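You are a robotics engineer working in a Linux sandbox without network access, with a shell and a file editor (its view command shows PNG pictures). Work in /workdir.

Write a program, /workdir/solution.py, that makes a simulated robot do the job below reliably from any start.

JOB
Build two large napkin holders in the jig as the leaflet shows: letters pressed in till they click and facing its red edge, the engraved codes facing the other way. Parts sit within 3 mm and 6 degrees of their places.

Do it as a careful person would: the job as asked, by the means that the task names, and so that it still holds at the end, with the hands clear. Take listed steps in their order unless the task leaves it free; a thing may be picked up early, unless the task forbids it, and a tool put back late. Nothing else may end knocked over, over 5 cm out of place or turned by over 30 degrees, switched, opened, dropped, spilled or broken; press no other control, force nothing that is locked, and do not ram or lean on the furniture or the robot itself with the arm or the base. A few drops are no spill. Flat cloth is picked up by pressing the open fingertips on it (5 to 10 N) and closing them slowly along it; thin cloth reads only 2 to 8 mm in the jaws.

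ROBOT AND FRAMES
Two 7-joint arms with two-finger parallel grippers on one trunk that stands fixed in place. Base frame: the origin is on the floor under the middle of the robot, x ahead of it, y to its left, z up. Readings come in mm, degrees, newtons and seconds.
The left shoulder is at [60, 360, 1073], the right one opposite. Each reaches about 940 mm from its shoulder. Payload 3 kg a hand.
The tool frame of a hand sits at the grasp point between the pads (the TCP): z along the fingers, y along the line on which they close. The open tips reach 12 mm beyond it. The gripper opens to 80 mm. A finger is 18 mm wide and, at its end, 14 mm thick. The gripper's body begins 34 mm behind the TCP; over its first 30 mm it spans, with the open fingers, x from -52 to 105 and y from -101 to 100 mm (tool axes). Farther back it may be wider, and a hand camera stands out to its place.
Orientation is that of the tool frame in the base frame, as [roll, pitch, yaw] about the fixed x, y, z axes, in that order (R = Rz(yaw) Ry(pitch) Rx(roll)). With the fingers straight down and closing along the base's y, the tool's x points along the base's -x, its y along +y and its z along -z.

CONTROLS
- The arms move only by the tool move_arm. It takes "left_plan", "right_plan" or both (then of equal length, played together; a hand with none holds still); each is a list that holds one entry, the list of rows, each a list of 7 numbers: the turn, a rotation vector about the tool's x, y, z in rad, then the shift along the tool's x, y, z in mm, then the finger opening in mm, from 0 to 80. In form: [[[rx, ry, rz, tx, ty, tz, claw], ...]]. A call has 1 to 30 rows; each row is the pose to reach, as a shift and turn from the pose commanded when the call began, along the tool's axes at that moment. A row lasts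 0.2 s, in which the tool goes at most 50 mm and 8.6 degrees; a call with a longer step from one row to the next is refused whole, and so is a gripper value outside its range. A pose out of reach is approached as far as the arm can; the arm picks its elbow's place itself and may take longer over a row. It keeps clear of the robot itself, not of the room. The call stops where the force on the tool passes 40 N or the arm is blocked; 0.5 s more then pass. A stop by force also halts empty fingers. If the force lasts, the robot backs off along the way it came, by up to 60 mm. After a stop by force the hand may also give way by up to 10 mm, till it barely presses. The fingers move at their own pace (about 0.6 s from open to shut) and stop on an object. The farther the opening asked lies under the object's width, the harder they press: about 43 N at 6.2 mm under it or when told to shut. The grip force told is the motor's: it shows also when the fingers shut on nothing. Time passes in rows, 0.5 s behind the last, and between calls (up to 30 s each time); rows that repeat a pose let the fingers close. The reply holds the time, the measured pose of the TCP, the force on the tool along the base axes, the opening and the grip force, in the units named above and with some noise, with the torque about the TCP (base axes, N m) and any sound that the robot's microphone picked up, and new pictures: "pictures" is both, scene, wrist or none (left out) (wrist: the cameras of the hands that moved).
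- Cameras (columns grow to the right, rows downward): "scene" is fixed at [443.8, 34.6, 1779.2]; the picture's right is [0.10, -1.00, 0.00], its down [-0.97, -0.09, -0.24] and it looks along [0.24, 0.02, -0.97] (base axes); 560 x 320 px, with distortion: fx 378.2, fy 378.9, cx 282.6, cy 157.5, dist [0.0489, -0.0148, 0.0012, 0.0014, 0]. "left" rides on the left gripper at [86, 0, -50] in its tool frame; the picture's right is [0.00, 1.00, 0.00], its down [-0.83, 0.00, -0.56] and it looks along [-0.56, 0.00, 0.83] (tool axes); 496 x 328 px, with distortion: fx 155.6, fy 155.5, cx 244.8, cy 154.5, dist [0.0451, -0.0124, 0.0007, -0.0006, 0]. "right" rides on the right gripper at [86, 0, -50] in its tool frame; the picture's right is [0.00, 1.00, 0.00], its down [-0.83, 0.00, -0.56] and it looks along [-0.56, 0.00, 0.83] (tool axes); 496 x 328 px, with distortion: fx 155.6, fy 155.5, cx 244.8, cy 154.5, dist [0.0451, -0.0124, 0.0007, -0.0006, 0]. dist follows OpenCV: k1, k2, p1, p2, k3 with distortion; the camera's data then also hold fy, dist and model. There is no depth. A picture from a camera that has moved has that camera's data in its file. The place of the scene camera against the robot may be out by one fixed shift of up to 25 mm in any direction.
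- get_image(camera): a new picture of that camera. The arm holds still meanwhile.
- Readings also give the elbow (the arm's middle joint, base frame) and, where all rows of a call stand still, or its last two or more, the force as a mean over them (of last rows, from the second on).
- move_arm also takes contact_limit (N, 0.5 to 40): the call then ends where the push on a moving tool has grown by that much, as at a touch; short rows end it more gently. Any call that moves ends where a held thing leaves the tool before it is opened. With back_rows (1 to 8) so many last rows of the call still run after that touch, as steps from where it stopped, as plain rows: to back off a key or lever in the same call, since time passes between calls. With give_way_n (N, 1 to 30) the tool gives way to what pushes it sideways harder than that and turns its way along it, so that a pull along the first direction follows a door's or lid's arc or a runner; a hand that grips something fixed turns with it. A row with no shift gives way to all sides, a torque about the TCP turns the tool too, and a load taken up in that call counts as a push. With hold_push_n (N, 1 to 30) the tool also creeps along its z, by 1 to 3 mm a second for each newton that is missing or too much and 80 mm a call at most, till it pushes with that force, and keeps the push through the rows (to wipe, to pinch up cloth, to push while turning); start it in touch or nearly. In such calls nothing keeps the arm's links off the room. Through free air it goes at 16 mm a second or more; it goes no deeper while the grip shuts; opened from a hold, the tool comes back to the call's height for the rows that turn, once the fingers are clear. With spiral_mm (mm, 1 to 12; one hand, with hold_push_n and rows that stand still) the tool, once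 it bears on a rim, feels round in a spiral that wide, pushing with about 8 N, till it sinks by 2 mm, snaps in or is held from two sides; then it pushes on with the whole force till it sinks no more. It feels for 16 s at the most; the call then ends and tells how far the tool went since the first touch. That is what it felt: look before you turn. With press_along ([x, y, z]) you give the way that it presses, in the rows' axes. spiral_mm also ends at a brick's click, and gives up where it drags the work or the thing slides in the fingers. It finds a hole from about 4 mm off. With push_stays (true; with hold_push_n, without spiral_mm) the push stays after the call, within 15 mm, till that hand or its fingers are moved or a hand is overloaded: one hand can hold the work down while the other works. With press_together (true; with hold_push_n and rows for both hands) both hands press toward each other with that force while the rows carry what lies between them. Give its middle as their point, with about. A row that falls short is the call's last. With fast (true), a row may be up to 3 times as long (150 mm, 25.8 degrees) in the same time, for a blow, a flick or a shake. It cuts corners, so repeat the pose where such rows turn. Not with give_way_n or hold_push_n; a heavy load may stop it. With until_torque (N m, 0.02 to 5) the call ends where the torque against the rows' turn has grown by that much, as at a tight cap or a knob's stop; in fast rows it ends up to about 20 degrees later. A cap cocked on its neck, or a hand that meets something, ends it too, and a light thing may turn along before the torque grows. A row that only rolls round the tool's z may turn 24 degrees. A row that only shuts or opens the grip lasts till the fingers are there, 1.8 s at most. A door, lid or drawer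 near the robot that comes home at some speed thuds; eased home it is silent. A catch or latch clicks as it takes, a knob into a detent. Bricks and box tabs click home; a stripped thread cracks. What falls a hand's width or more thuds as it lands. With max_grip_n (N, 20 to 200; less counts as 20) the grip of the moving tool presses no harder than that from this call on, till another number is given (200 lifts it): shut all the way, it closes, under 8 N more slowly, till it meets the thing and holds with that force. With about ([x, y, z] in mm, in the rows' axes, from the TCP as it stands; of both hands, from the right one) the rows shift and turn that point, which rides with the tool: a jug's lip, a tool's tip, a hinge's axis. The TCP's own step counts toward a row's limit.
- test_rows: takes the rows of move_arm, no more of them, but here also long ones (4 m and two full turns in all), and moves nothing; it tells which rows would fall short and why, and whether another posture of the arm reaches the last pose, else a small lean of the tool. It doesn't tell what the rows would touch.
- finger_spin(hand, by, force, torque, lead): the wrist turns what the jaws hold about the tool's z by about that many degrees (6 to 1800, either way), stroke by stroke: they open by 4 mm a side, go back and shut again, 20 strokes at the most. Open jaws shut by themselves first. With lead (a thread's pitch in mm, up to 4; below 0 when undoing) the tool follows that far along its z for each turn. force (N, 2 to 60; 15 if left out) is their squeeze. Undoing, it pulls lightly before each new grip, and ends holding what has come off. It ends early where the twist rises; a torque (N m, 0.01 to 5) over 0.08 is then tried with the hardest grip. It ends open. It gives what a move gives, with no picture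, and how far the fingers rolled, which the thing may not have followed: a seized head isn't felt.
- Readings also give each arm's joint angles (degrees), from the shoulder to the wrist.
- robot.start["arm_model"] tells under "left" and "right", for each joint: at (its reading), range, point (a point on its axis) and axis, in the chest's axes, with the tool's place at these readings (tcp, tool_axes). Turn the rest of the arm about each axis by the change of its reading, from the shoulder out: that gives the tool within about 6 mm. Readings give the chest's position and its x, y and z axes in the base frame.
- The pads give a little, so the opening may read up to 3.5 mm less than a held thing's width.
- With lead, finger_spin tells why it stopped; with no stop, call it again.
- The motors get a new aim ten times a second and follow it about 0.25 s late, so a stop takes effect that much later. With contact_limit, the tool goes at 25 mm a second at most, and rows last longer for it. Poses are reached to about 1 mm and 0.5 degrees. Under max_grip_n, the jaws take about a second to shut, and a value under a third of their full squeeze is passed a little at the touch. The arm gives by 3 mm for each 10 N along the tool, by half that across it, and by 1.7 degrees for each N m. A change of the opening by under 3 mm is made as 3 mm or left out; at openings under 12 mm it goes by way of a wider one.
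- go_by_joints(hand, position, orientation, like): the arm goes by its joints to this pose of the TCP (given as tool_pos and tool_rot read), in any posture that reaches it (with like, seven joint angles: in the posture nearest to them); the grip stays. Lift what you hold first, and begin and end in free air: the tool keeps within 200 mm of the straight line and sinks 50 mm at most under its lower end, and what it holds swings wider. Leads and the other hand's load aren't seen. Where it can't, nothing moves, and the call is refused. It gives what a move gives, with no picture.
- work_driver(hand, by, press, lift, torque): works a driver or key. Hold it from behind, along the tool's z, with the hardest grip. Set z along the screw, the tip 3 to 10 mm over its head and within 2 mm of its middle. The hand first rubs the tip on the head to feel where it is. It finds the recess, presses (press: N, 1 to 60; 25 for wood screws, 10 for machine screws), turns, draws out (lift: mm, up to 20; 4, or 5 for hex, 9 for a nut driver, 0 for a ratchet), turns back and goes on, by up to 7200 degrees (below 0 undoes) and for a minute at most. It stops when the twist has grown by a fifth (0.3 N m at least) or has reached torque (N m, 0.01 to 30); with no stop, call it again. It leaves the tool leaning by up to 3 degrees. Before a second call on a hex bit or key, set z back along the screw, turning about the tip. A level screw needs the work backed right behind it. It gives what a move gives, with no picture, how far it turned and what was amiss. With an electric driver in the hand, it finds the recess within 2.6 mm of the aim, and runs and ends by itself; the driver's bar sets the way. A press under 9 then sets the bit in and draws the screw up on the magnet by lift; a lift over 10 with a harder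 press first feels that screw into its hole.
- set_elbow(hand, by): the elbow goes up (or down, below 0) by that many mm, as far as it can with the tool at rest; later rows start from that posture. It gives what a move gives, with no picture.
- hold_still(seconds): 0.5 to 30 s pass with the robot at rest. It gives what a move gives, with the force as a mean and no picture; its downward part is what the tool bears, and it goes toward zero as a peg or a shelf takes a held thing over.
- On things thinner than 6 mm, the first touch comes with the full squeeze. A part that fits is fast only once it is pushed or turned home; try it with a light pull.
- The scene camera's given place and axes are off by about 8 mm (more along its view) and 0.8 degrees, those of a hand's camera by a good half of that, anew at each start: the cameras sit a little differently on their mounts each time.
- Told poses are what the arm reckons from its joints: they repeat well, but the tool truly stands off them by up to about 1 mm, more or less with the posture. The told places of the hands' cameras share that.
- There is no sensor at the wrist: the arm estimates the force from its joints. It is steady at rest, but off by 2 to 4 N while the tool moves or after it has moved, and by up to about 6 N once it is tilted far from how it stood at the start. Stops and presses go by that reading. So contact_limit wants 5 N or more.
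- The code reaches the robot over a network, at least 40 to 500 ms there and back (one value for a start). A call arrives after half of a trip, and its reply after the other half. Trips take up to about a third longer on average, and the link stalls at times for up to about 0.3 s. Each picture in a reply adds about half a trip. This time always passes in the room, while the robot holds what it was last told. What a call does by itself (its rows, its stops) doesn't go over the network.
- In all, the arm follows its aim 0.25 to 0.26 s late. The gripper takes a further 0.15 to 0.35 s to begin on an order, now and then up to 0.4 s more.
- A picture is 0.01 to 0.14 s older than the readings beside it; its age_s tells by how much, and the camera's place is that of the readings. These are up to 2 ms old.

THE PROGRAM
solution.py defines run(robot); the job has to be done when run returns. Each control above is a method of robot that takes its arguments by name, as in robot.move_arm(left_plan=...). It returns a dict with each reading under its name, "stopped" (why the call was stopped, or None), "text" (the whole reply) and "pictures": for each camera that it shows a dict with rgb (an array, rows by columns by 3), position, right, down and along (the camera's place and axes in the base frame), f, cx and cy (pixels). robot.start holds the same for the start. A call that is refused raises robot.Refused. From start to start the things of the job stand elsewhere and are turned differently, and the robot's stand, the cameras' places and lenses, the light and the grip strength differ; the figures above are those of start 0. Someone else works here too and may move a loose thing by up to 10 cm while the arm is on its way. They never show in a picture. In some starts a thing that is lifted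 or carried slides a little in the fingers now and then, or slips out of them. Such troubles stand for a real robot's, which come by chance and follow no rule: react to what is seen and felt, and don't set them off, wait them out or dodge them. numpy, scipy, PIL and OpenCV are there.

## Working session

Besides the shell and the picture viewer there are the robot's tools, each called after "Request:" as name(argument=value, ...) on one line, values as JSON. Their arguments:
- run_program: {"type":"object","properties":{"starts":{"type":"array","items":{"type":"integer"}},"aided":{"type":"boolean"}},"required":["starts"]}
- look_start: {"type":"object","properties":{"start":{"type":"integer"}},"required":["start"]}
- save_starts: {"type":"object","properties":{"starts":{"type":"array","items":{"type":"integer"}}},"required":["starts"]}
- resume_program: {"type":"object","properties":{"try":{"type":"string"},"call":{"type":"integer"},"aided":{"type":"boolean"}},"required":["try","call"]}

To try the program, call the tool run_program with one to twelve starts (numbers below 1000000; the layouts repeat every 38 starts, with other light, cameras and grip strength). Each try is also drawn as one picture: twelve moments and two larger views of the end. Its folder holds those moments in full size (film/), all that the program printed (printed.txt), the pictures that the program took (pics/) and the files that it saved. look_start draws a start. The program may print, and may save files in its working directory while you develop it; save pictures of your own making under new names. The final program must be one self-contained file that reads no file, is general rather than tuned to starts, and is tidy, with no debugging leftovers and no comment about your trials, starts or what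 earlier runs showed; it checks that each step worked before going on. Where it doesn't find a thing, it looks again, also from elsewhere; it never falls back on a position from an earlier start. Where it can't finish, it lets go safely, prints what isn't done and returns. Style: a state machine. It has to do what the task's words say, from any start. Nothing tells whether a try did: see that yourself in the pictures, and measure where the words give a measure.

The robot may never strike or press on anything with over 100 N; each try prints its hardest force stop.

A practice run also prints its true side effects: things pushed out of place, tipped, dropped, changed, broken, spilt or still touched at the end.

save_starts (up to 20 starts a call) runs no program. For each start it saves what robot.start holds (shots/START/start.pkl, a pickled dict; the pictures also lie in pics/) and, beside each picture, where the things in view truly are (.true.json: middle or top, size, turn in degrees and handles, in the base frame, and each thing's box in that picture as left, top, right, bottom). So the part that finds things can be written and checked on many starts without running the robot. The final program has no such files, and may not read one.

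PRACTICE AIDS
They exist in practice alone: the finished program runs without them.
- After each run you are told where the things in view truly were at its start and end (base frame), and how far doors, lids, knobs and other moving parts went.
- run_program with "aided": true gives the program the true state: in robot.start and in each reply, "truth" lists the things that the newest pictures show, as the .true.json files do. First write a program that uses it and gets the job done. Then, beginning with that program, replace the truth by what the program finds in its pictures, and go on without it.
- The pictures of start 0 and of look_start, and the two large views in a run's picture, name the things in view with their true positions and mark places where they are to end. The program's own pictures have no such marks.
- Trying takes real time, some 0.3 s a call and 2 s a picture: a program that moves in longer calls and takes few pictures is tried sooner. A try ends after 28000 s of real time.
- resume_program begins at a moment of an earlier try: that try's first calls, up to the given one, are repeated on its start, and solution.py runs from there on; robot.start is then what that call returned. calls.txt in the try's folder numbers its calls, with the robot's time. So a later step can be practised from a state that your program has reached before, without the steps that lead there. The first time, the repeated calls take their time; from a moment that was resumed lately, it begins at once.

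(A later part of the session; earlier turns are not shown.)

```bash
cd /workdir; cat src/5_plates.py
```

```text
# ---------------------------------------------------------------- the plates

BASE = shift(0, SHOULDER, -THICKNESS / 2)       # the line on which a plate stands


def above_foot(points, _):
    return points[:, 1] > SHOULDER + 4


def between_pads(held):
    """The nearest pose in the hand at which a plate lies flat between the pads."""
    normal = np.array([0, np.sign(held[1, 2]), 0])
    pose = placed(from_vector(np.r_[np.degrees(np.cross(held[:3, 2], normal)), 0, 0, 0]) @ held, held[:3, 3])
    pose[1, 3] = normal[1] * THICKNESS / 2
    return pose


class Plate(Part):
    """A plate, whose face is the side that ends toward the red edge. Its slots are at `slot_v`.

    From the block on the helper's side, the helper lifts it by a tab and hands it to the arm."""

    def __init__(self, kit, name, shape, slot_v):
        self.block, self.slot_v = kit.other.place(315, 22.5, 51.3), slot_v
        super().__init__(kit, name, shape, self.block, kit.foot)

    @property
    def seat(self):
        return levelled(self.kit.foot.pose) @ shift(0, self.slot_v - THICKNESS / 2, -SHOULDER) @ UPRIGHT

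    def seated(self, pose):
        error = to_vector(inv(self.seat @ BASE) @ pose @ BASE)
        return np.abs(error[:3]).max() < 6 and np.abs(error[3:]).max() < 4

    def lean(self, pose):
        """How far the plate's top leans toward the red edge."""
        return to_vector(inv(self.seat) @ pose)[0]

    def leaning(self, pose, degrees):
        return pose @ BASE @ turn('x', degrees - self.lean(pose)) @ inv(BASE)

    def by_top(self, depth, outward=48.0):
        """The arm's pose with its fingers astride the plate's top."""
        return shift(self.out * outward, PLATE_TOP - depth, -THICKNESS / 2) @ inv(UPRIGHT) @ self.arm.hand(90, 0, 35)

    def find(self):
        self.arm.park()
        self.accept(self.sight(self.helper, 140, tilt=25), 0.45)

    def take(self):
        giver, plate = self.helper, levelled(self.pose)

        def pose_at(tilt, clear=-0.8):
            return by_corner(plate @ shift(-self.out * SLOT_U, SHOULDER - clear, -9) @ giver.hand(0, tilt), 1)

        tilt = giver.least_tilt(pose_at)
        self.arm.grip(30)
        self.arm.travel(self.meeting() @ self.by_top(12) @ shift(0, 0, -110))
        giver.grip(TAB_WIDTH + 11)
        giver.travel(pose_at(tilt, 7), 880)
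        giver.settle(pose_at(tilt, 4), 0.6)
        giver.lean(pose_at(tilt))
        giver.seize(self, plate, TAB_WIDTH)
        giver.move(raised(giver.aim, 20))

    def meeting(self):
        """The plate's pose as it changes hands."""
        return self.kit.place(45, -55, 145) @ UPRIGHT

    def measure_hold(self, holder, viewer):
        fit = self.fit(viewer.look(), holder.pose @ holder.held)
        note('held', desc(inv(holder.pose @ holder.held) @ fit.pose), fit.share, fit.holes)
        holder.held = inv(holder.pose) @ fit.pose

    def hand_over(self):
        arm, giver = self.arm, self.helper
        self.measure_hold(giver, giver)
        if not giver.turned_up:
            giver.rise(890)
            giver.swing(self.kit.other.place(120, -75, 165), up=True)
        giver.travel(self.meeting() @ inv(giver.held), 885)
        self.measure_hold(giver, giver)
        plate = giver.pose @ giver.held
        arm.move(plate @ self.by_top(12) @ shift(0, 0, -30))
        arm.move(plate @ self.by_top(12), step=15)
        arm.seize(self, plate, THICKNESS)
        giver.release(40, Status.HELD)
        giver.move(giver.aim @ shift(0, 0, -70))
        self.measure_hold(arm, giver)
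        arm.held = between_pads(arm.held)

    def hover(self, height, across=0.0, behind=0.0, tilt=None):
        """The arm's pose with the held plate that high over its slots, its top tipped toward the
        robot as far as the arm's reach asks for."""
        def pose_at(t):
            tabs = shift(0, TAB_END, -THICKNESS / 2)
            return self.seat @ shift(across, height, -behind) @ tabs @ turn('x', t) @ inv(tabs) @ inv(self.arm.held)

        return pose_at(self.arm.least_tilt(pose_at, 0, LONGEST_STRETCH - 3) if tilt is None else tilt)

    def install(self):
        arm = self.arm
        if self.helper.load:
            self.hand_over()
        error = self.line_up()
        arm.held = arm.held @ from_vector(error * (0, 0, 1, 1, 1, 0))
        for across, behind in (1.6, 1.3) * AROUND[:21 if self.failures else 9]:
            seat = self.hover(0, across, behind)
            arm.move(raised(seat, 15))
            arm.settle(raised(seat, 13), 0.5)
            height = (arm.lean(raised(seat, 3.5), 2.5) - seat)[2, 3]
            if height < 5.5:
                height = (arm.lean(raised(seat, -3), 2.5) - seat)[2, 3]
            note('insert', across, behind, desc(inv(self.seat) @ arm.pose @ arm.held), arm.force)
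            if height < 3:
                break
        else:
            raise Failed('its tabs did not find their slots')
        arm.lean(raised(seat, height))
        arm.release(14, Status.ASTRAY)
        arm.move(self.in_reach(self.hover(height, across, behind, 0)), step=3)
        arm.move(arm.aim @ shift(0, 0, -50))
        self.pose = self.seat
        fit = self.standing(self.helper.look())
        if fit.share < 0.4 or not self.seated(fit.pose):
            raise Failed('it does not stand in its slots')
        self.status = Status.FITTED
        self.helper.move(shift(-60) @ self.helper.aim)

    def in_reach(self, pose):
        """The pose, with the fingers tipped away from the robot as far as the arm's reach asks for."""
        def pose_at(tilt):
            return placed(turn('y', -tilt) @ pose, pose[:3, 3])

        return pose_at(self.arm.least_tilt(pose_at, 0, LONGEST_STRETCH - 3))

    def straighten(self):
        """Sets the standing plate upright between the nearly shut fingers."""
        arm = self.arm
        astride = self.in_reach(self.leaning(self.pose, 0) @ self.by_top(0, 58))
        arm.grip(30)
        arm.travel(astride @ shift(0, 0, -40), 930)
        arm.settle(astride, 0.5)
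        for opening in (20, 13, 8.5, 8.5, 30):
            arm.grip(opening)
        arm.move(astride @ shift(0, 0, -50))


class DrilledPlate(Plate):
    """The front plate. While a character is pressed in, the helper backs it at the v of `backstop`."""

    def __init__(self, kit):
        super().__init__(kit, 'drilled plate', DRILLED, -SLOT_V)
        self.backstop, self.backed = THICKNESS / 2 - SLOT_V + 0.5, False

    def fit(self, view, guess):
        return Fit(DRILLED, [view], view.match_holes(DRILLED.holes, guess, 15, FREE), FREE, 2.5)

    def line_up(self):
        """Brings the plate over its slots. Gives how far the helper sees it off there."""
        arm, foot = self.arm, self.kit.foot.pose
        arm.move(self.hover(70))
        view = self.kit.watch()
        seen = Fit(FOOT, [view], view.search(FOOT, foot, 8)[0][1], (0.4, 0.4, 1, 5, 5, 3))
        arm.move(self.hover(16))
        fit = self.fit(self.helper.look(), arm.pose @ arm.held)
        note('plate', desc(inv(arm.pose @ arm.held) @ fit.pose), fit.share, fit.holes, 'foot', desc(inv(foot) @ seen.pose), seen.share)
        return to_vector(inv(arm.pose @ arm.held) @ shift(*(foot - seen.pose)[:3, 3]) @ fit.pose)

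    def standing(self, view):
        fit = Fit(DRILLED, [view], self.leaning(self.pose, 0), (1.5, 0.3, 1, 3, 3, 3), 6, above_foot, self.open_holes())
        note('front', desc(inv(self.seat) @ fit.pose), fit.share, fit.holes)
        return fit

    def open_holes(self):
        return DRILLED.holes[[hole for c in self.kit.characters if c.status is not Status.FITTED for hole in c.glyph.holes]]

    def see(self, view, leans=(-2, 0.5, 3), behind=0.0):
        """The standing plate as this view of the arm's camera shows it, sought at these leans."""
        holes = self.open_holes()
        height = 0.4 if len(holes) > 4 and not behind else 0.02
        spread = (1, 0.7, 1, 2, 2, 2) if len(holes) == len(DRILLED.holes) else (1, 0.5, 0.15, 1.5, height, 1.5)
        fits = []
        for lean in leans:
            guess = self.leaning(self.pose @ shift(0, 0, -behind), lean)
            guess = Fit(DRILLED, [view], guess, (1, 0.02, 0.02, 1, 0.02, 1), 10, above_foot, holes[:0]).pose
            fits.append(Fit(DRILLED, [view], guess, spread, 4, above_foot, holes))
        fit = max(fits, key=lambda fit: fit.share + fit.holes / 10)
        note('plate', to_vector(inv(self.kit.pocket @ shift(0, -SLOT_V - THICKNESS / 2, FOOT_THICKNESS - SHOULDER) @ UPRIGHT) @ fit.pose), fit.holes, fit.share)
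        return fit.pose

    def backing(self):
        """The helper's pose with its open fingers astride the plate's inner top corner, the rear one against the plate."""
        pocket = self.kit.pocket
        u = apply(inv(pocket), self.pose[:3, 3])[0]
        corner = pocket @ shift(u - self.out * 67, self.backstop, FOOT_THICKNESS - SHOULDER + 46.5)
        return corner @ turn('xz', (42, -self.out * 67)) @ turn('xz', (180, 90)) @ shift(0, self.out * 4.9, -12)

    def way_in(self):
        """The helper's poses from where it stands by up to the plate."""
        backing = self.backing()
        return shift(0, self.out * 120, 90) @ backing, shift(0, self.out * 25, 45) @ backing, backing @ shift(0, 0, -20)

    def stand_by(self):
        helper, standby = self.helper, self.way_in()[0]
        if gap(helper.aim, standby)[0] > 20:
            self.arm.park()
            helper.park()
            helper.grip(28)
            helper.repose(helper.staging, standby, WRIST_INWARD)
            helper.move(at_height(standby, 980), standby)

    def back(self):
        """Sets the helper's fingers astride the plate, so that it stands upright and can be pushed on."""
        helper, self.backed = self.helper, True
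        helper.move(*self.way_in()[1:])
        helper.move(self.backing(), step=5)
        helper.grip(13)
        for _ in range(2 * (len(self.open_holes()) == len(DRILLED.holes))):
            self.pose = self.see(self.arm.look(), (-1, 1.5))
            lean = self.lean(self.pose)
            self.backstop += 1.65 * np.clip(lean - 0.3, -2, 2.5) if abs(lean) > 0.7 else -1.0
            helper.move(self.backing(), step=1)
            if lean > 0.7:
                break

    def free(self):
        if self.backed:
            self.helper.grip(28)
            self.helper.move(*self.way_in()[::-1])
            self.backed = False


class EngravedPlate(Plate):
    """The rear plate. It waits upright in a rack, with its code toward the robot."""

    def __init__(self, kit):
        super().__init__(kit, 'engraved plate', ENGRAVED, SLOT_V)
        self.home = self.pose = kit.place(315, -110.5 - THICKNESS / 2, 56) @ UPRIGHT @ ENGRAVED.flip
        self.needs = kit.front

    def fit(self, view, guess):
        return Fit(ENGRAVED, [view], guess, FREE, 10)

    def find(self):
        if self.home is self.block:
            return super().find()
        arm, views = self.arm, []
        self.helper.park()
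        for outward, tilt in ((25, 35), (-25, 25)):
            place = self.pose @ ENGRAVED.flip @ inv(UPRIGHT) @ shift(self.out * outward, 0, 10)
            arm.travel(arm.over(place, 180, 0, tilt), 0 if views else TRAVEL_HEIGHT)
            views.append(arm.look())
        fit = Fit(ENGRAVED, views, self.pose @ ENGRAVED.flip, FREE, 10)
        fit.pose = fit.pose @ ENGRAVED.flip
        self.accept(fit, 0.4)

    def take(self):
        """Lifts the plate out of its rack and turns its code away."""
        if self.home is self.block:
            return super().take()
        arm, grasp = self.arm, self.pose @ self.by_top(8)
        arm.grip(30)
        arm.rise(980)
        arm.repose(raised(grasp, 140)[:3, 3], grasp, WRIST_ROUND)
        self.kit.watch()
        arm.move(grasp @ shift(0, 0, -40))
        arm.settle(grasp, 0.5)
        arm.seize(self, self.pose, THICKNESS)
        arm.held = inv(self.by_top(8))
        arm.move(raised(arm.aim, 30), step=10)
        arm.move(raised(arm.aim, 35))
        arm.move(*[self.kit.place(305, v, 120) @ turn('z', arm.sign * angle) @ UPRIGHT @ inv(arm.held)
                   for v, angle in ((-95, 135), (-80, 90), (-60, 45), (-30, 0))], self.hover(63, self.out * 170))

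    def line_up(self):
        """Brings the plate over its slots. Gives how far the helper sees it off there."""
        arm, front = self.arm, self.kit.front
        if apply(inv(self.seat), arm.aim[:3, 3])[2] > 30:
            arm.move(self.hover(130, 0, -75), self.hover(130))
        arm.move(self.hover(63), self.hover(45))
        view = self.kit.watch()
        seen = front.standing(view).pose @ BASE
        fit = Fit(ENGRAVED, [view], arm.pose @ arm.held, (0.3, 0.3, 5, 5, 5, 1), 10, lambda points, _: points[:, 1] > -10)
        note('rear', desc(inv(arm.pose @ arm.held) @ fit.pose), fit.share)
        return to_vector(inv(arm.pose @ arm.held) @ fit.pose) - to_vector(inv(front.pose @ BASE) @ seen)

    @property
    def seat(self):
        return levelled(self.kit.front.pose @ BASE @ inv(UPRIGHT)) @ shift(0, 2 * SLOT_V) @ UPRIGHT @ inv(BASE)

    def standing(self, view):
        fit = Fit(ENGRAVED, [view], self.seat, (1.5, 0.3, 5, 5, 5, 1), 10, lambda points, _: points[:, 1] > 25)
        note('rear', desc(inv(self.seat) @ fit.pose), fit.share)
        return fit
```

```bash
cd /workdir; cat src/6_chars.py
```

```text
# ---------------------------------------------------------------- the characters

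@dataclass(frozen=True)
class Glyph:
    """`tray` is its place as (outward, v) in the jig's frame, `seat` its place on the plate and
    `holes` numbers its two holes, the upper one first. `pinch` is the grip for Arm.pinch and
    `width` its width.

    There is no room for a finger between two characters. So one that goes in `beside` the one
    before it is pinched just under its face, hung in its holes, with its top and its right side
    ahead by the angles `askew`, and then pressed home with a fingertip.

    One that lies too near the standing plate for the hand is first `moved` along its rails."""
    name: str
    shape: Shape
    tray: tuple
    seat: tuple
    holes: tuple
    pinch: tuple
    width: float
    askew: tuple
    beside: bool
    moved: tuple = ()

    @property
    def digit(self):
        return self.pinch[3] < 0

    @property
    def pins(self):
        """Where the pins stand on the back."""
        return DRILLED.holes[list(self.holes)] - (*self.seat, THICKNESS)


GLYPHS = (
    Glyph('first 8', DIGIT_8, (105, -197.5), (-23.12, -20.84), (4, 5), (0, 8.8, 4.6, -28), 19.25, (0.5, 0), False),
    Glyph('5', DIGIT_5, (157, -197.5), (-0.73, -20.9), (6, 7), (-0.5, 12.6, 1.9, -24), 18.8, (1.5, 3.5), True),
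    Glyph('last 8', DIGIT_8, (53, -197.5), (21.9, -20.84), (8, 9), (0, 7.7, 3.3, -28), 19.25, (1, 3), True),
    Glyph('K', LETTER_K, (141, -129.5), (-20.32, 24.74), (0, 1), (-3.95, -6.4, 4.5, 9), 26.7, (1, 0), False),
    Glyph('N', LETTER_N, (69, -129.5), (19.27, 24.47), (2, 3), (0, -2, 2.4, 7), 38.55, (1.5, 1.5), True, (8.2, -11.5)),
)
TRIES = ((0, 0.3), (0, 1.4), (0, -0.8), (1.2, 0.3), (-1.2, 0.3))       # offsets at which the pins are tried on the holes
LIGHT_GRIP = 20


class Character(Part):
    def __init__(self, kit, glyph):
        self.glyph, self.plate = glyph, kit.front
        self.rails = kit.place(*glyph.tray, TRAY_TOP)
        self.pin = shift(*glyph.pins[0] - (0, 0, PIN_LENGTH / 2))
        self.gripped = None
        super().__init__(kit, glyph.name, glyph.shape, self.rails @ shift(*glyph.moved), kit.front)
        if glyph.moved:
            self.pose, self.status = self.rails, Status.ASTRAY

    @property
    def seat(self):
        return self.plate.pose @ shift(*self.glyph.seat, THICKNESS)

    def turning_place(self):
        return self.kit.place(100, -150, 62)

    def find(self):
        arm, shape = self.arm, self.shape
        self.plate.stand_by()
        pinch = arm.pinch(*self.glyph.pinch)
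        camera = apply(pinch, arm.camera[:3, 3])
        arm.grip(0)
        place, views = self.home, []
        for spot in ((0, 32, 62), (0, 75, 62)) if self.glyph.digit else ((0, 0, 125), (0, 45, 115)):
            arm.travel(place @ shift(*(spot - camera)) @ pinch, 0 if views or arm.aim[2, 3] < 870 else 870)
            views.append(arm.look())
            if len(views) == 1:
                guesses = [place] + [pose for _, pose in views[0].search(shape, place, 12, range(-24, 25, 6), 2.0)[:2]]
                place = max((Fit(shape, views, guess, FLAT) for guess in guesses), key=lambda fit: fit.share).pose
        self.accept(Fit(shape, views, place, LYING[:5] + (2,)), 0.6)

    def take(self):
        """Feels the height of the face, and pinches the character from its rails."""
        arm, glyph = self.arm, self.glyph
        _, v, _, tilt = glyph.pinch
        pinch = arm.pinch(*glyph.pinch)
        place = arm.touch(levelled(self.pose), 0 if glyph.digit else v, tilt)
        arm.grip(glyph.width + (17 if self.shape is LETTER_K else 11))
        arm.move(raised(place, 8) @ pinch)
        arm.settle(place @ pinch, (0.35, 0.35, 0.2))
        arm.grip(glyph.width - 0.55)
        error = to_vector(pinch @ inv(arm.pose) @ place)
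        note('grip', error)
        arm.seize(self, place, glyph.width, LIGHT_GRIP)
        arm.held = self.gripped = inv(pinch) @ shift(0, *error[4:])
        arm.move(raised(arm.aim, 30), step=15)

    def put_back(self):
        """Lays the held character on its rails."""
        arm = self.arm
        place = self.home @ inv(arm.held)
        arm.travel(raised(place, 10), 0)
        arm.lean(raised(place, 0.5), 1)
        arm.release(self.glyph.width + 12, Status.WAITING)
        arm.move(raised(arm.aim, 30))

    def measure_hold(self, view):
        """Checks that the character is still near where it was gripped, and notes where it is."""
        arm = self.arm
        pose = arm.pose @ self.gripped
        if self.glyph.digit:
            pin = pose @ self.pin @ turn('x', -90)
            quality, seen = view.search(PIN, pin, 5, (0,), 5.0)[0]
            error = to_vector(inv(pose) @ seen @ inv(pin) @ pose)
            good, held = quality > 0.4 and np.abs(error).max() < 1.3, shift(error[3], 0, error[5])
        else:
            fit = Fit(self.shape, [view], pose, FLAT, 10)
            quality, error = fit.share, to_vector(inv(pose) @ fit.pose)
            slid = np.abs(error).max() > 1.3
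            good, held = quality > (0.6 if slid else 0.4) and np.abs(error).max() < 6, from_vector(error * (0, 0, slid, 1, slid, 0))
        note('in hand', error[2:], quality, arm.opening)
        if not good:
            raise Failed('it has slid in the fingers')
        arm.held = self.gripped @ held

    def presented(self, w, u=0.0, v=0.0, roll=0.0):
        """The arm's pose with the held character's face that far from the plate at its upper pin."""
        pitch, yaw = self.glyph.askew
        plate = self.plate.leaning(self.plate.pose, min(self.plate.lean(self.plate.pose), 1.0))
        place = placed(plate, apply(self.seat, (u, v, w - THICKNESS))) @ turn('z', roll)
        return place @ self.pin @ turn('xy', (-pitch, yaw)) @ inv(self.pin) @ inv(self.arm.held)

    def install(self):
        """Takes the held character to the plate and presses it in till it clicks."""
        arm, plate = self.arm, self.plate
        arm.swing(self.turning_place(), up=True)
        arm.move(self.presented(70))
        plate.pose = plate.see(arm.look())
        arm.move(self.presented(50))
        plate.back()
        clicks = arm.clicks
        for u, v in TRIES:
            arm.move(self.presented(30), step=8)
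            view = arm.look()
            self.measure_hold(view)
            plate.pose = plate.see(view, (-0.5, 1.5))
            arm.grip(0, LIGHT_GRIP if self.glyph.beside else 200)
            arm.settle(self.presented(12.5, u, v), 0.3)
            note('before', u, v, truths(arm)[-1:])
            rest = arm.force
            arm.lean(self.presented(8.5, u, v), 1)
            if not self.glyph.beside:
                self.push(lambda w: self.presented(w, u, v), 6.5, rest, 26)
            elif self.hang(u, v, rest):
                self.press_home(rest)
                break
            if arm.clicks > clicks:
                arm.lean(self.presented(5.5, u, v))
                arm.release(self.glyph.width + 9, Status.FITTED)
                break
            arm.move(self.presented(14, u, v), step=3)
        else:
            raise Failed('its pins did not find their holes')
        if arm.clicks == clicks:
            raise Failed('it did not click')
        self.pose, self.status = self.seat, Status.FITTED
        self.back_off()

    def hang(self, u, v, rest):
        """Pushes the held character lightly, and wiggles it where it sticks.
        True if it is then deep enough to stay in its holes."""
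        arm, w, wiggled = self.arm, 6.0, False
        for _ in range(4):
            arm.lean(self.presented(w, u, v), 1)
            force = (rest - arm.force)[0]
            plate = self.plate.see(arm.look(), (-2, 0), 0.5)
            depth = apply(inv(plate) @ arm.pose @ arm.held, (*self.pin[:2, 3], 0))[2]
            note('hang', w, 'force', force, 'kin', apply(inv(self.plate.pose) @ arm.pose @ arm.held, (*self.pin[:2, 3], 0))[2], 'depth', depth)
            if depth < 7.2 or force > 4 and (wiggled or not 7.6 < depth < 9.5):
                break
            if force > 4:
                roll, wiggled = 1.5 if self.glyph.digit else 0.8, True
                arm.play([self.presented(w, u, v, roll * way) for way in (1, 1, 1, -1, -1, -1, 1, 1, -1, -1, 0)])
            else:
                w -= min(depth - 6, 2.5)
        return depth < (7.8 if self.glyph.digit else 8)

    def press_home(self, rest):
        """Lets go of the hung character and at once presses on it with the right fingertip."""
        arm, digit = self.arm, self.glyph.digit
        opening, clicks = self.glyph.width + 4.5, arm.clicks
        tips = shift(2, 2.5 * digit, -THICKNESS) @ turn('y', 4) @ arm.pinch(-opening / 2 - 13, 0, 0, -33 if digit else 5)

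        def pose_at(w, u=0.0):
            return self.seat @ shift(u, 0, w) @ tips

        back = self.drawn_back(12, (9 if digit else -9, 0, 12))
        arm.unload(Status.ASTRAY)
        arm.play([arm.aim, back, back, *line(back, pose_at(12)), pose_at(12), pose_at(7), pose_at(5.5)], opening)
        self.push(pose_at, 4, rest, 32)
        for u in (2.5, -2.5):
            if arm.clicks == clicks:
                arm.lean(pose_at(3.5), 3)
                arm.lean(pose_at(3.5, u), 1)
                self.push(lambda w: pose_at(w, u), 2, rest, 32)
        arm.lean(pose_at(5.5), 3)

    def push(self, pose_at, start, rest, limit):
        """Goes toward the plate step by step, till a click or that force."""
        arm, clicks = self.arm, self.arm.clicks
        trace = []  # note
        for w in np.arange(start, -25, -1.5):
            moved = arm.play([pose_at(w)] * 3)
            trace.append('%.0f' % (rest - arm.force)[0])  # note
            if not moved or arm.clicks > clicks or (rest - arm.force)[0] > limit:
                break
        note('push', *trace, 'w', w, 'click' * (arm.clicks > clicks), arm.stopped or '')

    def drawn_back(self, w, point=(0, 0, 0)):
        """The arm's pose, moved away from the plate till that point of the tool is at least that far from it."""
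        plate, aim = self.plate.pose, self.arm.aim
        return shift(*plate[:3, 2] * max(w - apply(inv(plate) @ aim, point)[2], 0)) @ aim

    def back_off(self):
        """Takes both hands away from the plate and turns the arm's hand down again."""
        arm = self.arm
        if not arm.turned_up:
            return super().back_off()
        arm.move(self.drawn_back(28), step=3)
        arm.move(self.drawn_back(55))
        self.plate.free()
        arm.move(self.drawn_back(80))
        note('end', truths(arm))
        arm.swing(self.turning_place(), up=False)
```

```bash
cd /workdir; cat src/7_rescue.py src/8_job.py
```

```text
# ---------------------------------------------------------------- room for the hands

TABLE = -8.0                    # in the jig's frame
FURNITURE = (                   # on either side: outward, v, width, depth, top
    (95, 0, 190, 104, 0),               # the jig
    (105, -152, 155, 130, -2),          # the tray
    (315, -200.5, 105, 40, 5.5),        # the foot's stand
    (315, -110.5, 130, 45, 18),         # the rack
    (315, 22.5, 95, 85, 46),            # the block
    (100, 240, 200, 200, 250),          # the leaflet
    (650, 0, 380, 600, 100))            # other people's things


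def lattice(x, y, z, step):
    """Points on the faces of a box."""
    points = np.array(list(product(*(np.linspace(a, b, int((b - a) / step) + 2) for a, b in (x, y, z)))))
    return points[((points == points[0]) | (points == points[-1])).any(1)]


def fingers(narrow, wide):
    """Points on the fingers, wherever they stand between two openings."""
    one = np.vstack([lattice((-9, 9), (narrow / 2, wide / 2 + 14), (-12, 12), 2.5),
                     lattice((-11, 11), (narrow / 2 + 7, wide / 2 + 23), (-22, -14), 4),
                     lattice((-12, 12), (narrow / 2 + 10, wide / 2 + 31), (-34, -24), 4)])
    return np.vstack([one, one * (1, -1, 1)])


HAND = np.vstack([lattice(*sides, 9) for sides in (
    ((-22, 22), (-101, 101), (-50, -34)), ((-31, 31), (-101, 101), (-107, -55)), ((-52, -29), (-17, 17), (-81, -44)),
    ((80, 100), (-12, 12), (-83, -49)), ((30, 111), (-12, 12), (-78, -62)), ((-38, 38), (-38, 38), (-260, -110)))])
WRIST = lattice((-48, 48), (-48, 48), (-48, 48), 9)


def corners(shape):
    """Points on a part's outline, on both faces and at the length of pins behind it."""
    return np.vstack([shape.points - (0, 0, w) for w in (0, shape.thickness, shape.thickness + PIN_LENGTH)])


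class Relief:
    """The heights of the furniture and of the parts that lie or stand still, on a grid of 1 mm."""
    CORNER, SIZE = np.array((0, -900)), (1300, 1800)

    def __init__(self, kits, parts):
        self.heights = np.full(self.SIZE, kits[0].jig[2, 3] + TABLE, np.float32)
        for kit in kits:
            for outward, v, width, depth, top in FURNITURE:
                self.add(kit.place(outward, v, top), box(0, 0, width, depth))
            for fence in FENCES.outlines:
                self.add(raised(kit.pocket, FENCE_HEIGHT), fence)
            for character in kit.characters:
                u, v, _ = np.subtract(*character.glyph.pins)
                self.add(character.rails @ shift(0, 0, -THICKNESS) @ turn('z', np.degrees(np.arctan2(v, u))), box(0, 0, np.hypot(u, v) + 2, 13.5))
        for part in parts:
            self.add(part.pose, part.shape.outlines[0], part.shape.thickness)
        self.widened = cv2.dilate(self.heights, np.ones((11, 11)))

    def add(self, pose, outline, thickness=0.0):
        faces = [apply(pose, [(u, v, w) for u, v in outline]) for w in (0, -thickness)]
        cells = [np.round(face[:, :2] - self.CORNER).astype(np.int32)[:, ::-1] for face in faces]
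        normal, top = pose[:3, 2], np.vstack(faces)[:, 2].max()
        steep = abs(normal[2]) < 0.4
        mask = np.zeros(self.SIZE, np.uint8)
        for polygon in [cv2.convexHull(np.vstack(cells))] if steep else cells:
            cv2.fillPoly(mask, [polygon], 1)
        x, y = np.nonzero(mask)
        if not steep:
            origin = faces[int(normal[2] < 0)][0]
            top = np.minimum(top, origin[2] - (np.c_[x, y] + self.CORNER - origin[:2]) @ normal[:2] / normal[2])
        self.heights[x, y] = np.maximum(self.heights[x, y], top)

    def over(self, points, wide=False):
        """How high the points are over the relief, or over all that is near them."""
        cells = np.clip(np.round(points[..., :2] - self.CORNER).astype(int), 0, np.subtract(self.SIZE, 1))
        return points[..., 2] - (self.widened if wide else self.heights)[cells[..., 0], cells[..., 1]]

    def room(self, arm, pose, more=HAND[:0]):
        """How far the hand's body, the wrist and more points of the tool's frame are over the relief."""
        to_shoulder = (arm.shoulder - pose[:3, 3]) @ pose[:3, :3]
        wrist = WRIST + (*88 * unit(to_shoulder[:2]), -207)
        return self.over(apply(pose, np.vstack([HAND, wrist, more])), True).min()

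    def go(self, arm, target):
        """Takes the arm up, across and down to the target, no higher than its hand and its load need."""
        more = fingers(arm.opening, arm.opening)
        if arm.load:
            more = np.vstack([more, apply(arm.held, corners(arm.load.shape))])
        path = [arm.aim] + arm.sweep(target)
        path = [pose for a, b in zip(path, path[1:]) for pose in line(a, b, 8, 4)]
        arm.travel(target, max(pose[2, 3] + 14 - self.room(arm, pose, more) for pose in path))

    def viewpoints(self, arm, point, distance, count):
        """Poses from which the arm's camera sees the point: from above, and then from different sides."""
        options = []
        for angles in product((0, 90, 180), range(-25, 56, 10), (-15, 0, 15, 30)):
            pose = arm.facing(shift(*point) @ AHEAD, distance, *angles)
            ray = apply(pose, arm.camera[:3, 3]) - point
            if (arm.stretch(pose) < LONGEST_STRETCH - 15 and self.room(arm, pose, fingers(80, 80)) > 15
                    and self.over(point + (0, 0, 3) + np.linspace(0.1, 1, 60)[:, None] * ray).min() > 0):
                options.append((pose, ray, angles[0]))
        chosen = []

        def cost(option):
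            pose, ray, yaw = option
            crowding = sum(max(35 - angle_between(ray, other), 0) for _, other, _ in chosen)
            turning = abs(yaw - (chosen[-1][2] if chosen else 0))
            return angle_between(ray, np.array([0, 0, 1.0])) + 2 * crowding + 0.3 * np.linalg.norm(arm.attitude(pose)[:3]) + 0.08 * turning

        while options and len(chosen) < count:
            chosen.append(min(options, key=cost))
        return [pose for pose, _, _ in chosen]


# ---------------------------------------------------------------- grasps for parts that have gone astray

@dataclass
class Grasp:
    """The tool's pose, the part's pose in its frame, and the direction on the part along which it closes."""
    cost: float
    arm: Arm
    tool: np.ndarray
    held: np.ndarray
    width: float
    angle: float


def sites(shape):
    """Where a part can be gripped by its walls: u, v, the direction from u, the width and a cost."""
    if shape is FOOT:
        return [(u, 0, 90, FOOT_WIDTH, abs(u) / 10) for u in (0, -20, 20, -45, 45)]
    if shape in (DRILLED, ENGRAVED):
        return [(u, TAB_END + 3, 0, TAB_WIDTH, 0) for u in (-SLOT_U, SLOT_U)]
    found = []
    for angle in range(0, 180, 15):
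        turned = apply(turn('z', -angle), shape.points)
        across = turned[np.abs(turned[:, 1]) < 9, 0]
        u, v, _ = apply(turn('z', angle), ((across.max() + across.min()) / 2, 0, 0))
        cost = 0 if angle == 90 or (angle == 0 and shape is LETTER_N) else 4 if angle == 0 and shape is not LETTER_K else 12
        found.append((u, v, angle, np.ptp(across), cost))
    return found


def strain(arm, tool):
    """A cost of the pose for the arm, infinite where it is beyond it."""
    *swing, yaw = arm.attitude(tool)
    swing = np.linalg.norm(swing)
    if arm.stretch(tool) > LONGEST_STRETCH - 5 or swing > 55 or not -30 < yaw < 215:
        return np.inf
    return (swing / 20) ** 2 + max(-yaw, yaw - 170, 0) / 15


def grasps(arm, shape, pose, relief):
    """The ways in which the arm can grip a part at that pose from above, as deep as there is room."""
    up, found = np.array([0, 0, 1.0]), []
    wall = np.array(list(product((0,), (-2.5, 0, 2.5), np.linspace(-0.4, 0.4, 5) * shape.thickness)))
    for u, v, angle, width, cost in sites(shape):
        site = shift(u, v, -shape.thickness / 2) @ turn('z', angle)
        centre, axis = (pose @ site)[:3, 3], (pose @ site)[:3, 0]
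        slope = np.clip(np.degrees(np.arcsin(axis[2])), -10, 10)
        gripped = placed(from_vector(np.r_[-slope * unit(np.cross(axis, up)), 0, 0, 0]) @ pose @ site, centre)
        pads, body = fingers(width + 2, width + 11), apply(gripped @ inv(site), corners(shape)[:2 * len(shape.points)])
        for y, tilt in product((gripped[:3, 0], -gripped[:3, 0]), range(-48, 49, 8)):
            frame, down = shift(*centre), unit(y * y[2] - up)
            frame[:3, :3] = np.c_[np.cross(y, down), y, down]
            frame = frame @ turn('y', tilt) @ shift(0, 0, -6)
            for aside in (0, -3.5, 3.5, -7, 7) if np.isfinite(strain(arm, frame)) else ():
                tool = frame @ shift(aside)
                tool = raised(tool, max(0.3 - relief.over(apply(tool, pads)).min(), 0))
                patch, own = apply(inv(tool) @ gripped, wall), np.abs(apply(inv(tool), body) - (0, 0, -11))
                covered = ((np.abs(patch[:, 0]) < 9) & (patch[:, 2] < 12)).mean()
                in_the_way = (own[:, 0] < 10) & (own[:, 2] < 24) & (own[:, 1] > width / 2 + 3) & (own[:, 1] < width / 2 + 21)
                if covered > 0.5 and not in_the_way.any():
                    room = relief.room(arm, tool)
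                    if room > 4:
                        total = cost + abs(slope) / 4 + strain(arm, tool) + 12 * (1 - covered) + abs(aside) / 3.5 + max(15 - room, 0) / 3
                        found.append(Grasp(total, arm, tool, inv(tool) @ gripped @ inv(site), width, angle))
    return sorted(found, key=lambda grasp: grasp.cost)


def placing(grasp, target, relief):
    """The cost of laying a part down at the target with that grasp."""
    tool = target @ inv(grasp.held)
    cost = strain(grasp.arm, tool)
    if np.isfinite(cost) and (relief.room(grasp.arm, tool) < 4 or relief.over(apply(tool, fingers(grasp.width + 2, grasp.width + 11))).min() < -2):
        return np.inf
    return cost


def identify(shape, views, point, reach):
    """The best fit of the shape, face up or face down, that is found within reach of the point."""
    fits = []
    for side, flip in ((shape, np.eye(4)), (shape.back, shape.flip)):
        for _, guess in views[0].search(side, shift(*point) @ AHEAD, reach, range(0, 360, 10), 1.3 if shape.half[0] < 30 else 0.5)[:2]:
            for angle in (0, 180):
                fit = Fit(side, views[:1], guess @ turn('z', angle), (5, 5, 10, 10, 10, 5))
                fit = Fit(side, views, fit.pose, (15, 15, 10, 10, 10, 8))
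                fit.pose = fit.pose @ flip
                fits.append(fit)
    return max(fits, key=lambda fit: fit.share)


class Rescue:
    """Finds a part that has gone astray and takes it back to its home."""

    def __init__(self, part, kits, parts):
        self.part, self.kits = part, kits
        self.others = [p for p in parts if p is not part and p.status in (Status.WAITING, Status.FITTED)]
        self.relief = Relief(kits, self.others)

    def nearest_arm(self, point):
        return min((kit.arm for kit in self.kits), key=lambda arm: np.linalg.norm(point - arm.shoulder))

    def examine(self, point):
        """Looks closely at a point. True if the part is there."""
        part, arm, views = self.part, self.nearest_arm(point), []
        for pose in self.relief.viewpoints(arm, point, 105 if isinstance(part, Character) else 190, 3):
            self.relief.go(arm, pose)
            views.append(arm.look())
        if not views:
            return False
        fit = identify(part.shape, views, point, 20)
        note('examine', part.name, desc(inv(part.home) @ fit.pose), fit.share)
        if fit.share > 0.6:
            part.pose = fit.pose
        return fit.share > 0.6

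    def search(self):
        if not self.examine(self.part.pose[:3, 3]):
            raise Failed('it was not found')

    def restock(self):
        part, relief = self.part, self.relief
        options = [grasp for arm in (part.arm, part.helper) for grasp in grasps(arm, part.shape, part.pose, relief)]
        costs = [grasp.cost + placing(grasp, part.home, relief) + 2 * (grasp.arm is part.helper) for grasp in options]
        if not np.isfinite(costs).any():
            raise Failed('there is no room to grip it')
        grasp = options[np.argmin(costs)]
        note('grasp', grasp.arm.side, grasp.angle, grasp.cost, min(costs), grasp.arm.attitude(grasp.tool), len(options))
        self.pick_up(grasp)
        self.lay_down(grasp, part.home)
        part.pose, part.status = part.home, Status.WAITING

    def pick_up(self, grasp):
        arm, above = grasp.arm, grasp.tool @ shift(0, 0, -5)
        next(kit.helper for kit in self.kits if kit.arm is arm).park()
        arm.grip(grasp.width + 11)
        self.relief.go(arm, raised(above, 15))
        arm.move(above, step=8)
        arm.settle(above, 0.5)
        arm.lean(grasp.tool)
        arm.seize(self.part, grasp.tool @ grasp.held, grasp.width, LIGHT_GRIP if isinstance(self.part, Character) else 200)
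        arm.move(raised(arm.aim, 8), step=4)

    def lay_down(self, grasp, target):
        arm = grasp.arm
        tool = target @ inv(arm.held)
        self.relief.go(arm, raised(tool, 9))
        arm.settle(raised(tool, 9), 0.5)
        height = (arm.lean(raised(tool, 0.5), 1) - tool)[2, 3]
        note('laid', height, arm.force)
        arm.release(grasp.width + 11, Status.ASTRAY)
        arm.move(arm.aim @ shift(0, 0, -15), step=8)
        arm.move(raised(arm.aim, 30))


# ---------------------------------------------------------------- the job

class State(Enum):
    SURVEY = auto()             # find the jig, the cameras' mounts and the pockets
    CHOOSE = auto()             # decide which part is next
    SEARCH = auto()             # look for a part that has gone astray
    RESTOCK = auto()            # take it back to its home
    FIND = auto()               # look at the part at its home
    TAKE = auto()
    INSTALL = auto()
    RECOVER = auto()            # get clear after a step has failed
    INSPECT = auto()            # see that the plates stand upright
    FINISH = auto()
    DONE = auto()


MOST_FAILURES = 6               # for one part


class Job:
    def __init__(self, robot):
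        self.robot = robot
        self.arms = [Arm(robot, 'left'), Arm(robot, 'right')]
        self.kits, self.parts, self.faults = [], [], []
        self.part = self.rescue = None
        self.failures = 0

    def run(self, state=State.SURVEY):
        while state is not State.DONE:
            checkpoint(self, state)  # note
            try:
                state = getattr(self, state.name.lower())()
            except (Failed, self.robot.Refused) as trouble:
                note('FAILED', state.name, self.part.name if self.part else '', trouble)
                print(f'{state.name.lower()} ({self.part.name if self.part else "the job"}): {trouble}')
                state = self.after_failure(state)
        self.report()

    def after_failure(self, state):
        if state is State.FINISH:
            return State.DONE
        if self.part:
            self.part.failures += 1
            return State.RECOVER if self.part.failures < MOST_FAILURES + 4 else State.FINISH
        self.failures += 1
        return state if self.failures < 3 else State.FINISH

    def survey(self):
        for arm in self.arms:
            arm.park()
            arm.grip(80)
        jig = find_jig(self.arms[0])
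        self.kits = left, right = [Kit(*arms, jig) for arms in (self.arms, self.arms[::-1])]
        for kit in self.kits:
            kit.helper.park()
            kit.calibrate()
            kit.measure_pocket()
        left.list_parts(right)
        right.list_parts(left)
        self.parts = [left.foot, right.foot, left.front, right.front, *left.characters, *right.characters, left.rear, right.rear]
        return State.CHOOSE

    def choose(self):
        for part in self.parts:
            if part.needs and part.needs.status is Status.LEFT:
                part.status = Status.LEFT
        for status, state in ((Status.ASTRAY, State.SEARCH), (Status.WAITING, State.FIND)):
            self.part = next((part for part in self.parts if part.status is status), None)
            if self.part:
                return state
        return State.INSPECT

    def search(self):
        self.rescue = Rescue(self.part, self.kits, self.parts)
        for arm in self.arms:
            arm.park()
        self.rescue.search()
        return State.RESTOCK if self.part.status is Status.ASTRAY else State.CHOOSE

    def restock(self):
        self.rescue.restock()
        for arm in self.arms:
            arm.park()
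        return State.CHOOSE

    def find(self):
        self.part.find()
        return State.TAKE

    def take(self):
        self.part.take()
        return State.INSTALL

    def install(self):
        self.part.install()
        return State.CHOOSE

    def recover(self):
        part = self.part
        part.back_off()
        if part.status is Status.HELD:
            if isinstance(part, Character):
                part.put_back()
            elif part.failures < MOST_FAILURES:
                return State.INSTALL
        if part.failures >= MOST_FAILURES and part.status is not Status.FITTED:
            part.status = Status.LEFT
        return State.CHOOSE

    def inspect(self):
        for kit in self.kits:
            plates = [plate for plate in (kit.front, kit.rear) if plate.status is Status.FITTED]
            for attempt in range(3 if plates else 0):
                kit.arm.park()
                view = kit.watch()
                leaning = [plate for plate in plates if abs(plate.lean(plate.standing(view).pose)) > (2.6 if attempt else 2)]
                kit.helper.park()
                if not leaning:
                    break
                for plate in leaning:
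                    if attempt < 2:
                        plate.straighten()
                    else:
                        self.faults.append(f'the {plate.name} leans')
        return State.FINISH

    def finish(self):
        for arm in self.arms:
            arm.park()
        return State.DONE

    def report(self):
        faults = [f'the {part.name} is not fitted' for part in self.parts if part.status is not Status.FITTED] + self.faults
        if not self.parts:
            faults.append('nothing was built')
        print('Not done: ' + '; '.join(faults) if faults else 'Both napkin holders are built.')


def run(robot):
    Job(robot).run()
```

```bash
cd /workdir; cat dev/dbg.py dev/mk.sh dev/rs.py dev/n.sh dev/sum1.py dev/lib.py
```

```text
# ---- debug
import pickle, base64, io, time
np.set_printoptions(precision=2,suppress=True,linewidth=200)
def desc(p): return np.r_[p[:3,3],Rotation.from_matrix(p[:3,:3]).as_euler('xyz',degrees=True)]
def extra(text):
    return ' | '.join(l for l in text.split('\n') if l.strip() and not any(l.startswith(k) for k in ('stops so far','time_s','left_','right_','chest','left joints','right joints')))
LOG=[]; CHECK={}; CALLS=[0]; OUT=[]; HOOK={}
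def note(*a): OUT.append(f'[{CALLS[0]},{len(LOG)-1}] '+' '.join('%.2f'%x if isinstance(x,float) else str(x) for x in a))
class Counting:
    def __init__(s,r): s.r=r; s.start=r.start; s.Refused=r.Refused; s.t=r.start['time_s']; s.dt=0
    def __getattr__(s,n):
        def call(**k):
            reply=getattr(s.r,n)(**k); CALLS[0]+=1; s.last=reply
            if 'time_s' in reply and n!='get_image': s.dt=reply['time_s']-s.t; s.t=reply['time_s']; s.gf={h:reply[h+'_gripper_force'] for h in ('left','right')}
            t=extra(reply.get('text',''))
            if n not in('get_image','test_rows') and t and 'changed by as much' not in t and t!='heard: snap': note('  !',n,t[:200])
            return reply
        return call
_look=Arm.look
def look(self):
    v=_look(self); reply=self.robot.last
    LOG.append(dict(side=self.side,cam=dict(reply['pictures'][self.side]),pose=self.pose,w=self.opening,mount=self.mount,told=v.told,truth=reply.get('truth'),call=CALLS[0],q=self.joints))
    v.idx=len(LOG)-1; v.truth=reply.get('truth') or []
    return v
Arm.look=look
def truths(a,names=('digit','letter')):
    if not globals().get('TRUTHS'): return []
    return [(t['name'][-5:],t['centre'],t['yaw'],t['tilt']) for t in a.look().truth if any(n in t['name'] for n in names) and t['centre'][2]>765]
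_move=Arm.move
def move(self,*t,**k):
    try: return _move(self,*t,**k)
    except Failed:
        note('MOVE FAILED target',desc(t[-1]),'at',desc(self.pose),'q',self.joints); raise
Arm.move=move
def freeze(job):
    """The job's state as plain data, with references to its objects, shapes and enums by name."""
    objs=[job,*job.arms,*job.kits,*job.parts]; G={id(v):k for k,v in globals().items() if isinstance(v,Shape)}
    def enc(v):
        for i,o in enumerate(objs):
            if v is o: return ('@obj',i)
        if id(v) in G: return ('@glob',G[id(v)])
        if isinstance(v,Enum): return ('@enum',v.name)
        if isinstance(v,Glyph): return ('@glyph',GLYPHS.index(v))
        if isinstance(v,(list,tuple)): return [enc(x) for x in v]
        return v
    return [(type(o).__name__,{k:enc(v) for k,v in vars(o).items() if k not in('robot','rescue','pictures')}) for o in objs]
def thaw(data,robot):
    objs=[object.__new__(globals()[n]) for n,_ in data]
    def dec(v):
        if isinstance(v,list): return [dec(x) for x in v]
        if isinstance(v,tuple): return {'@obj':lambda i:objs[i],'@glob':lambda k:globals()[k],'@enum':lambda k:Status[k],'@glyph':lambda i:GLYPHS[i]}[v[0]](v[1])
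        return v
    for o,(n,d) in zip(objs,data):
        vars(o).update({k:dec(v) for k,v in d.items()})
        if n in('Job','Arm'): o.robot=robot
    return objs[0]
class Stop(Exception): pass
def checkpoint(job,state):
    name=state.name+(':'+job.part.name.replace(' ','_') if job.part and state.name not in('CHOOSE','INSPECT','FINISH') else '')
    if state.name!='CHOOSE':
        while name in CHECK: name+='+'
        CHECK[name]=(CALLS[0],state.name,freeze(job))
        note('==',name,'%.0f'%job.robot.t)
        if name==globals().get('TO'): raise Stop
        if 'check' in HOOK: HOOK['check'](job,state)
def main(robot):
    if 'STATE' in globals():
        CALLS[0],state,data=pickle.loads(base64.b64decode(STATE)); job=thaw(data,robot)
        if state=='RESTOCK': job.rescue=Rescue(job.part,job.kits,job.parts)
        job.run(State[state])
    else: Job(robot).run()
def run(robot):
    try: main(Counting(robot))
    except Stop: print('stopped')
    finally:
        pickle.dump(LOG,open('log.pkl','wb')); pickle.dump(CHECK,open('check.pkl','wb')); open('notes.txt','w').write('\n'.join(OUT)+'\n')
#!/bin/bash
# mk.sh [files] : solution.py from src + debug + files
cd /workdir; cat src/[1-9]_*.py dev/dbg.py "$@" > solution.py; python3 -m py_compile solution.py && echo ok
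import sys,glob,pickle,base64
d=glob.glob(f'/workdir/runs/{sys.argv[1]}*')[0]; C=pickle.load(open(d+'/check.pkl','rb'))[sys.argv[2]]
open('/workdir/dev/s.py','w').write(f'STATE={base64.b64encode(pickle.dumps(C))!r}\nFROM={sys.argv[2]!r}\nTO={(sys.argv[3:] or [None])[0]!r}\n'); print(d.split('/')[-1],C[0])
#!/bin/bash
# n.sh RUN [exclude regex] [include regex]
for d in /workdir/runs/$1*; do echo "## $(basename $d)"; grep -vE "^\S+ (${2:-XXX})" $d/notes.txt | grep -E "${3:-.}" | sed -E 's/^\[[0-9]+,([-0-9]+)\]/\1/; s/\[ +/[/g; s/ +\]/]/g; s/\.0([],])/\1/g; s/,//g; s/'"'"'//g' | tr -s ' ' | cut -c1-${W:-200}; done
import sys,glob,re
ALL=len(sys.argv)>2
for d in sorted(glob.glob(f'/workdir/runs/{sys.argv[1]}*')):
    print('##',d[-12:],end=' '); line=''; odd=False; last=''
    def flush():
        if odd or (ALL and '|' in line): print('\n  '+line[:600],end='')
    for l in open(d+'/notes.txt'):
        m=re.match(r'\[(\d+),(-?\d+)\] (.*)',l)
        if not m: continue
        t=m[3]
        if t.startswith('=='):
            n=t.split()[1]; last=t.split()[-1]
            if not n.startswith(('TAKE','INSTALL','RESTOCK')): flush(); line=n.replace('FIND:','')+':'; odd=False
        elif t.startswith('before'): a=t.split(); odd|='|' in line; line+=' |%s(%.1f,%.1f)'%(m[2],float(a[1]),float(a[2]))
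        elif t.startswith('hang'): a=t.split(); line+=' %.0fN %.1f/%.1f'%(float(a[3]),float(a[5]),float(a[7]))
        elif t.startswith('push'): line+=' P'+t.split(' w ')[0].split()[-1]+('c' if 'click' in t else '-'); odd|='click' not in t
        elif t.startswith('insert'): line+=' i'; odd|=line.endswith('i i i i')
        elif t.startswith('down'): line+=' d'; odd|=line.endswith('d d d')
        elif t.startswith('MOVE FAILED'): pass
        elif t.startswith('FAILED'): line+=' <%s %s>'%(m[2],t[7:110]); odd=True
        elif t.strip().startswith('!'): line+=' '+t.strip()[:70]; odd=True
        elif t.startswith(('refused','off')): line+=' '+t[:50]; odd=True
        elif t.startswith('examine'): line+=' X'+t.split()[-1]
        elif t.startswith('laid'): line+=' L'+t.split()[1]
    flush(); print('\n  end',last,'s')
import glob,pickle,json,sys
from PIL import Image, ImageDraw
exec(''.join(open(f).read() for f in sorted(glob.glob('/workdir/src/[1-9]_*.py'))+['/workdir/dev/dbg.py']))
np.set_printoptions(precision=2,suppress=True,linewidth=170)
def overlay(view,items,s=3,box_=None,gain=1.3):
    im=Image.fromarray(np.clip(view.rgb*255*gain*(0.75+.25*view.free[...,None]),0,255).astype(np.uint8)); im=im.resize((im.width*s,im.height*s),Image.BICUBIC); d=ImageDraw.Draw(im); allp=[]
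    for shape,pose in items:
        for p in view.project(apply(pose,np.vstack([shape.points,shape.holes]))):
            x,y=(p+.5)*s; d.ellipse([x-1,y-1,x+.5,y+.5],fill=(0,255,255))
            if p[0]>-500: allp.append((x,y))
    if box_ is True and allp:
        a=np.array(allp); lo=np.maximum(a.min(0)-20*s,0); hi=np.minimum(a.max(0)+20*s,im.size); im=im.crop((*lo.astype(int),*hi.astype(int)))
    return np.array(im)
def show(rows,f='/workdir/v/a.png'):
    R=[]
    for r in rows:
        H=max(i.shape[0] for i in r); R.append(np.hstack([np.pad(i,((0,H-i.shape[0]),(0,2),(0,0))) for i in r]))
    W=max(i.shape[1] for i in R); Image.fromarray(np.vstack([np.pad(i,((0,2),(0,W-i.shape[1]),(0,0))) for i in R])).save(f)
def desc(p): return np.r_[p[:3,3],Rotation.from_matrix(p[:3,:3]).as_euler('xyz',degrees=True)]
def loadlog(run):
    d=glob.glob(f'/workdir/runs/{run}*')[0]; return pickle.load(open(d+'/log.pkl','rb'))
def mkview(l,mount=None): return View(l['cam'],l.get('told',camera_pose(l['cam'])),l['mount'] if mount is None else mount,l['pose'],l['w'])
def flat(view,plane,half,s,gain=1.4,step=10,pts=None):
    im,_=view.flatten(view.rgb,plane,half,s); im=Image.fromarray(np.clip(im*255*gain,0,255).astype(np.uint8)); d=ImageDraw.Draw(im); cx,cy=im.width//2,im.height//2
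    if step:
        for u in range(-int(half[0])//step*step,int(half[0])+1,step):
            for v in range(-int(half[1])//step*step,int(half[1])+1,step):
                r=1.5 if u==0 or v==0 else .6; d.ellipse([cx+u*s-r,cy-v*s-r,cx+u*s+r,cy-v*s+r],fill=(0,255,255))
            if u%(2*step)==0: d.text((cx+u*s,2),str(u),fill=(255,255,0))
        for v in range(-int(half[1])//step*step,int(half[1])+1,step):
            if v%(2*step)==0: d.text((2,cy-v*s),str(v),fill=(255,255,0))
    if pts is not None:
        for p in pts: d.ellipse([cx+p[0]*s-.8,cy-p[1]*s-.8,cx+p[0]*s+.8,cy-p[1]*s+.8],fill=(255,0,255))
    return np.array(im)
def loadjob(run,name):
    d=glob.glob(f'/workdir/runs/{run}*')[0]; return thaw(pickle.load(open(d+'/check.pkl','rb'))[name][2],None)
```

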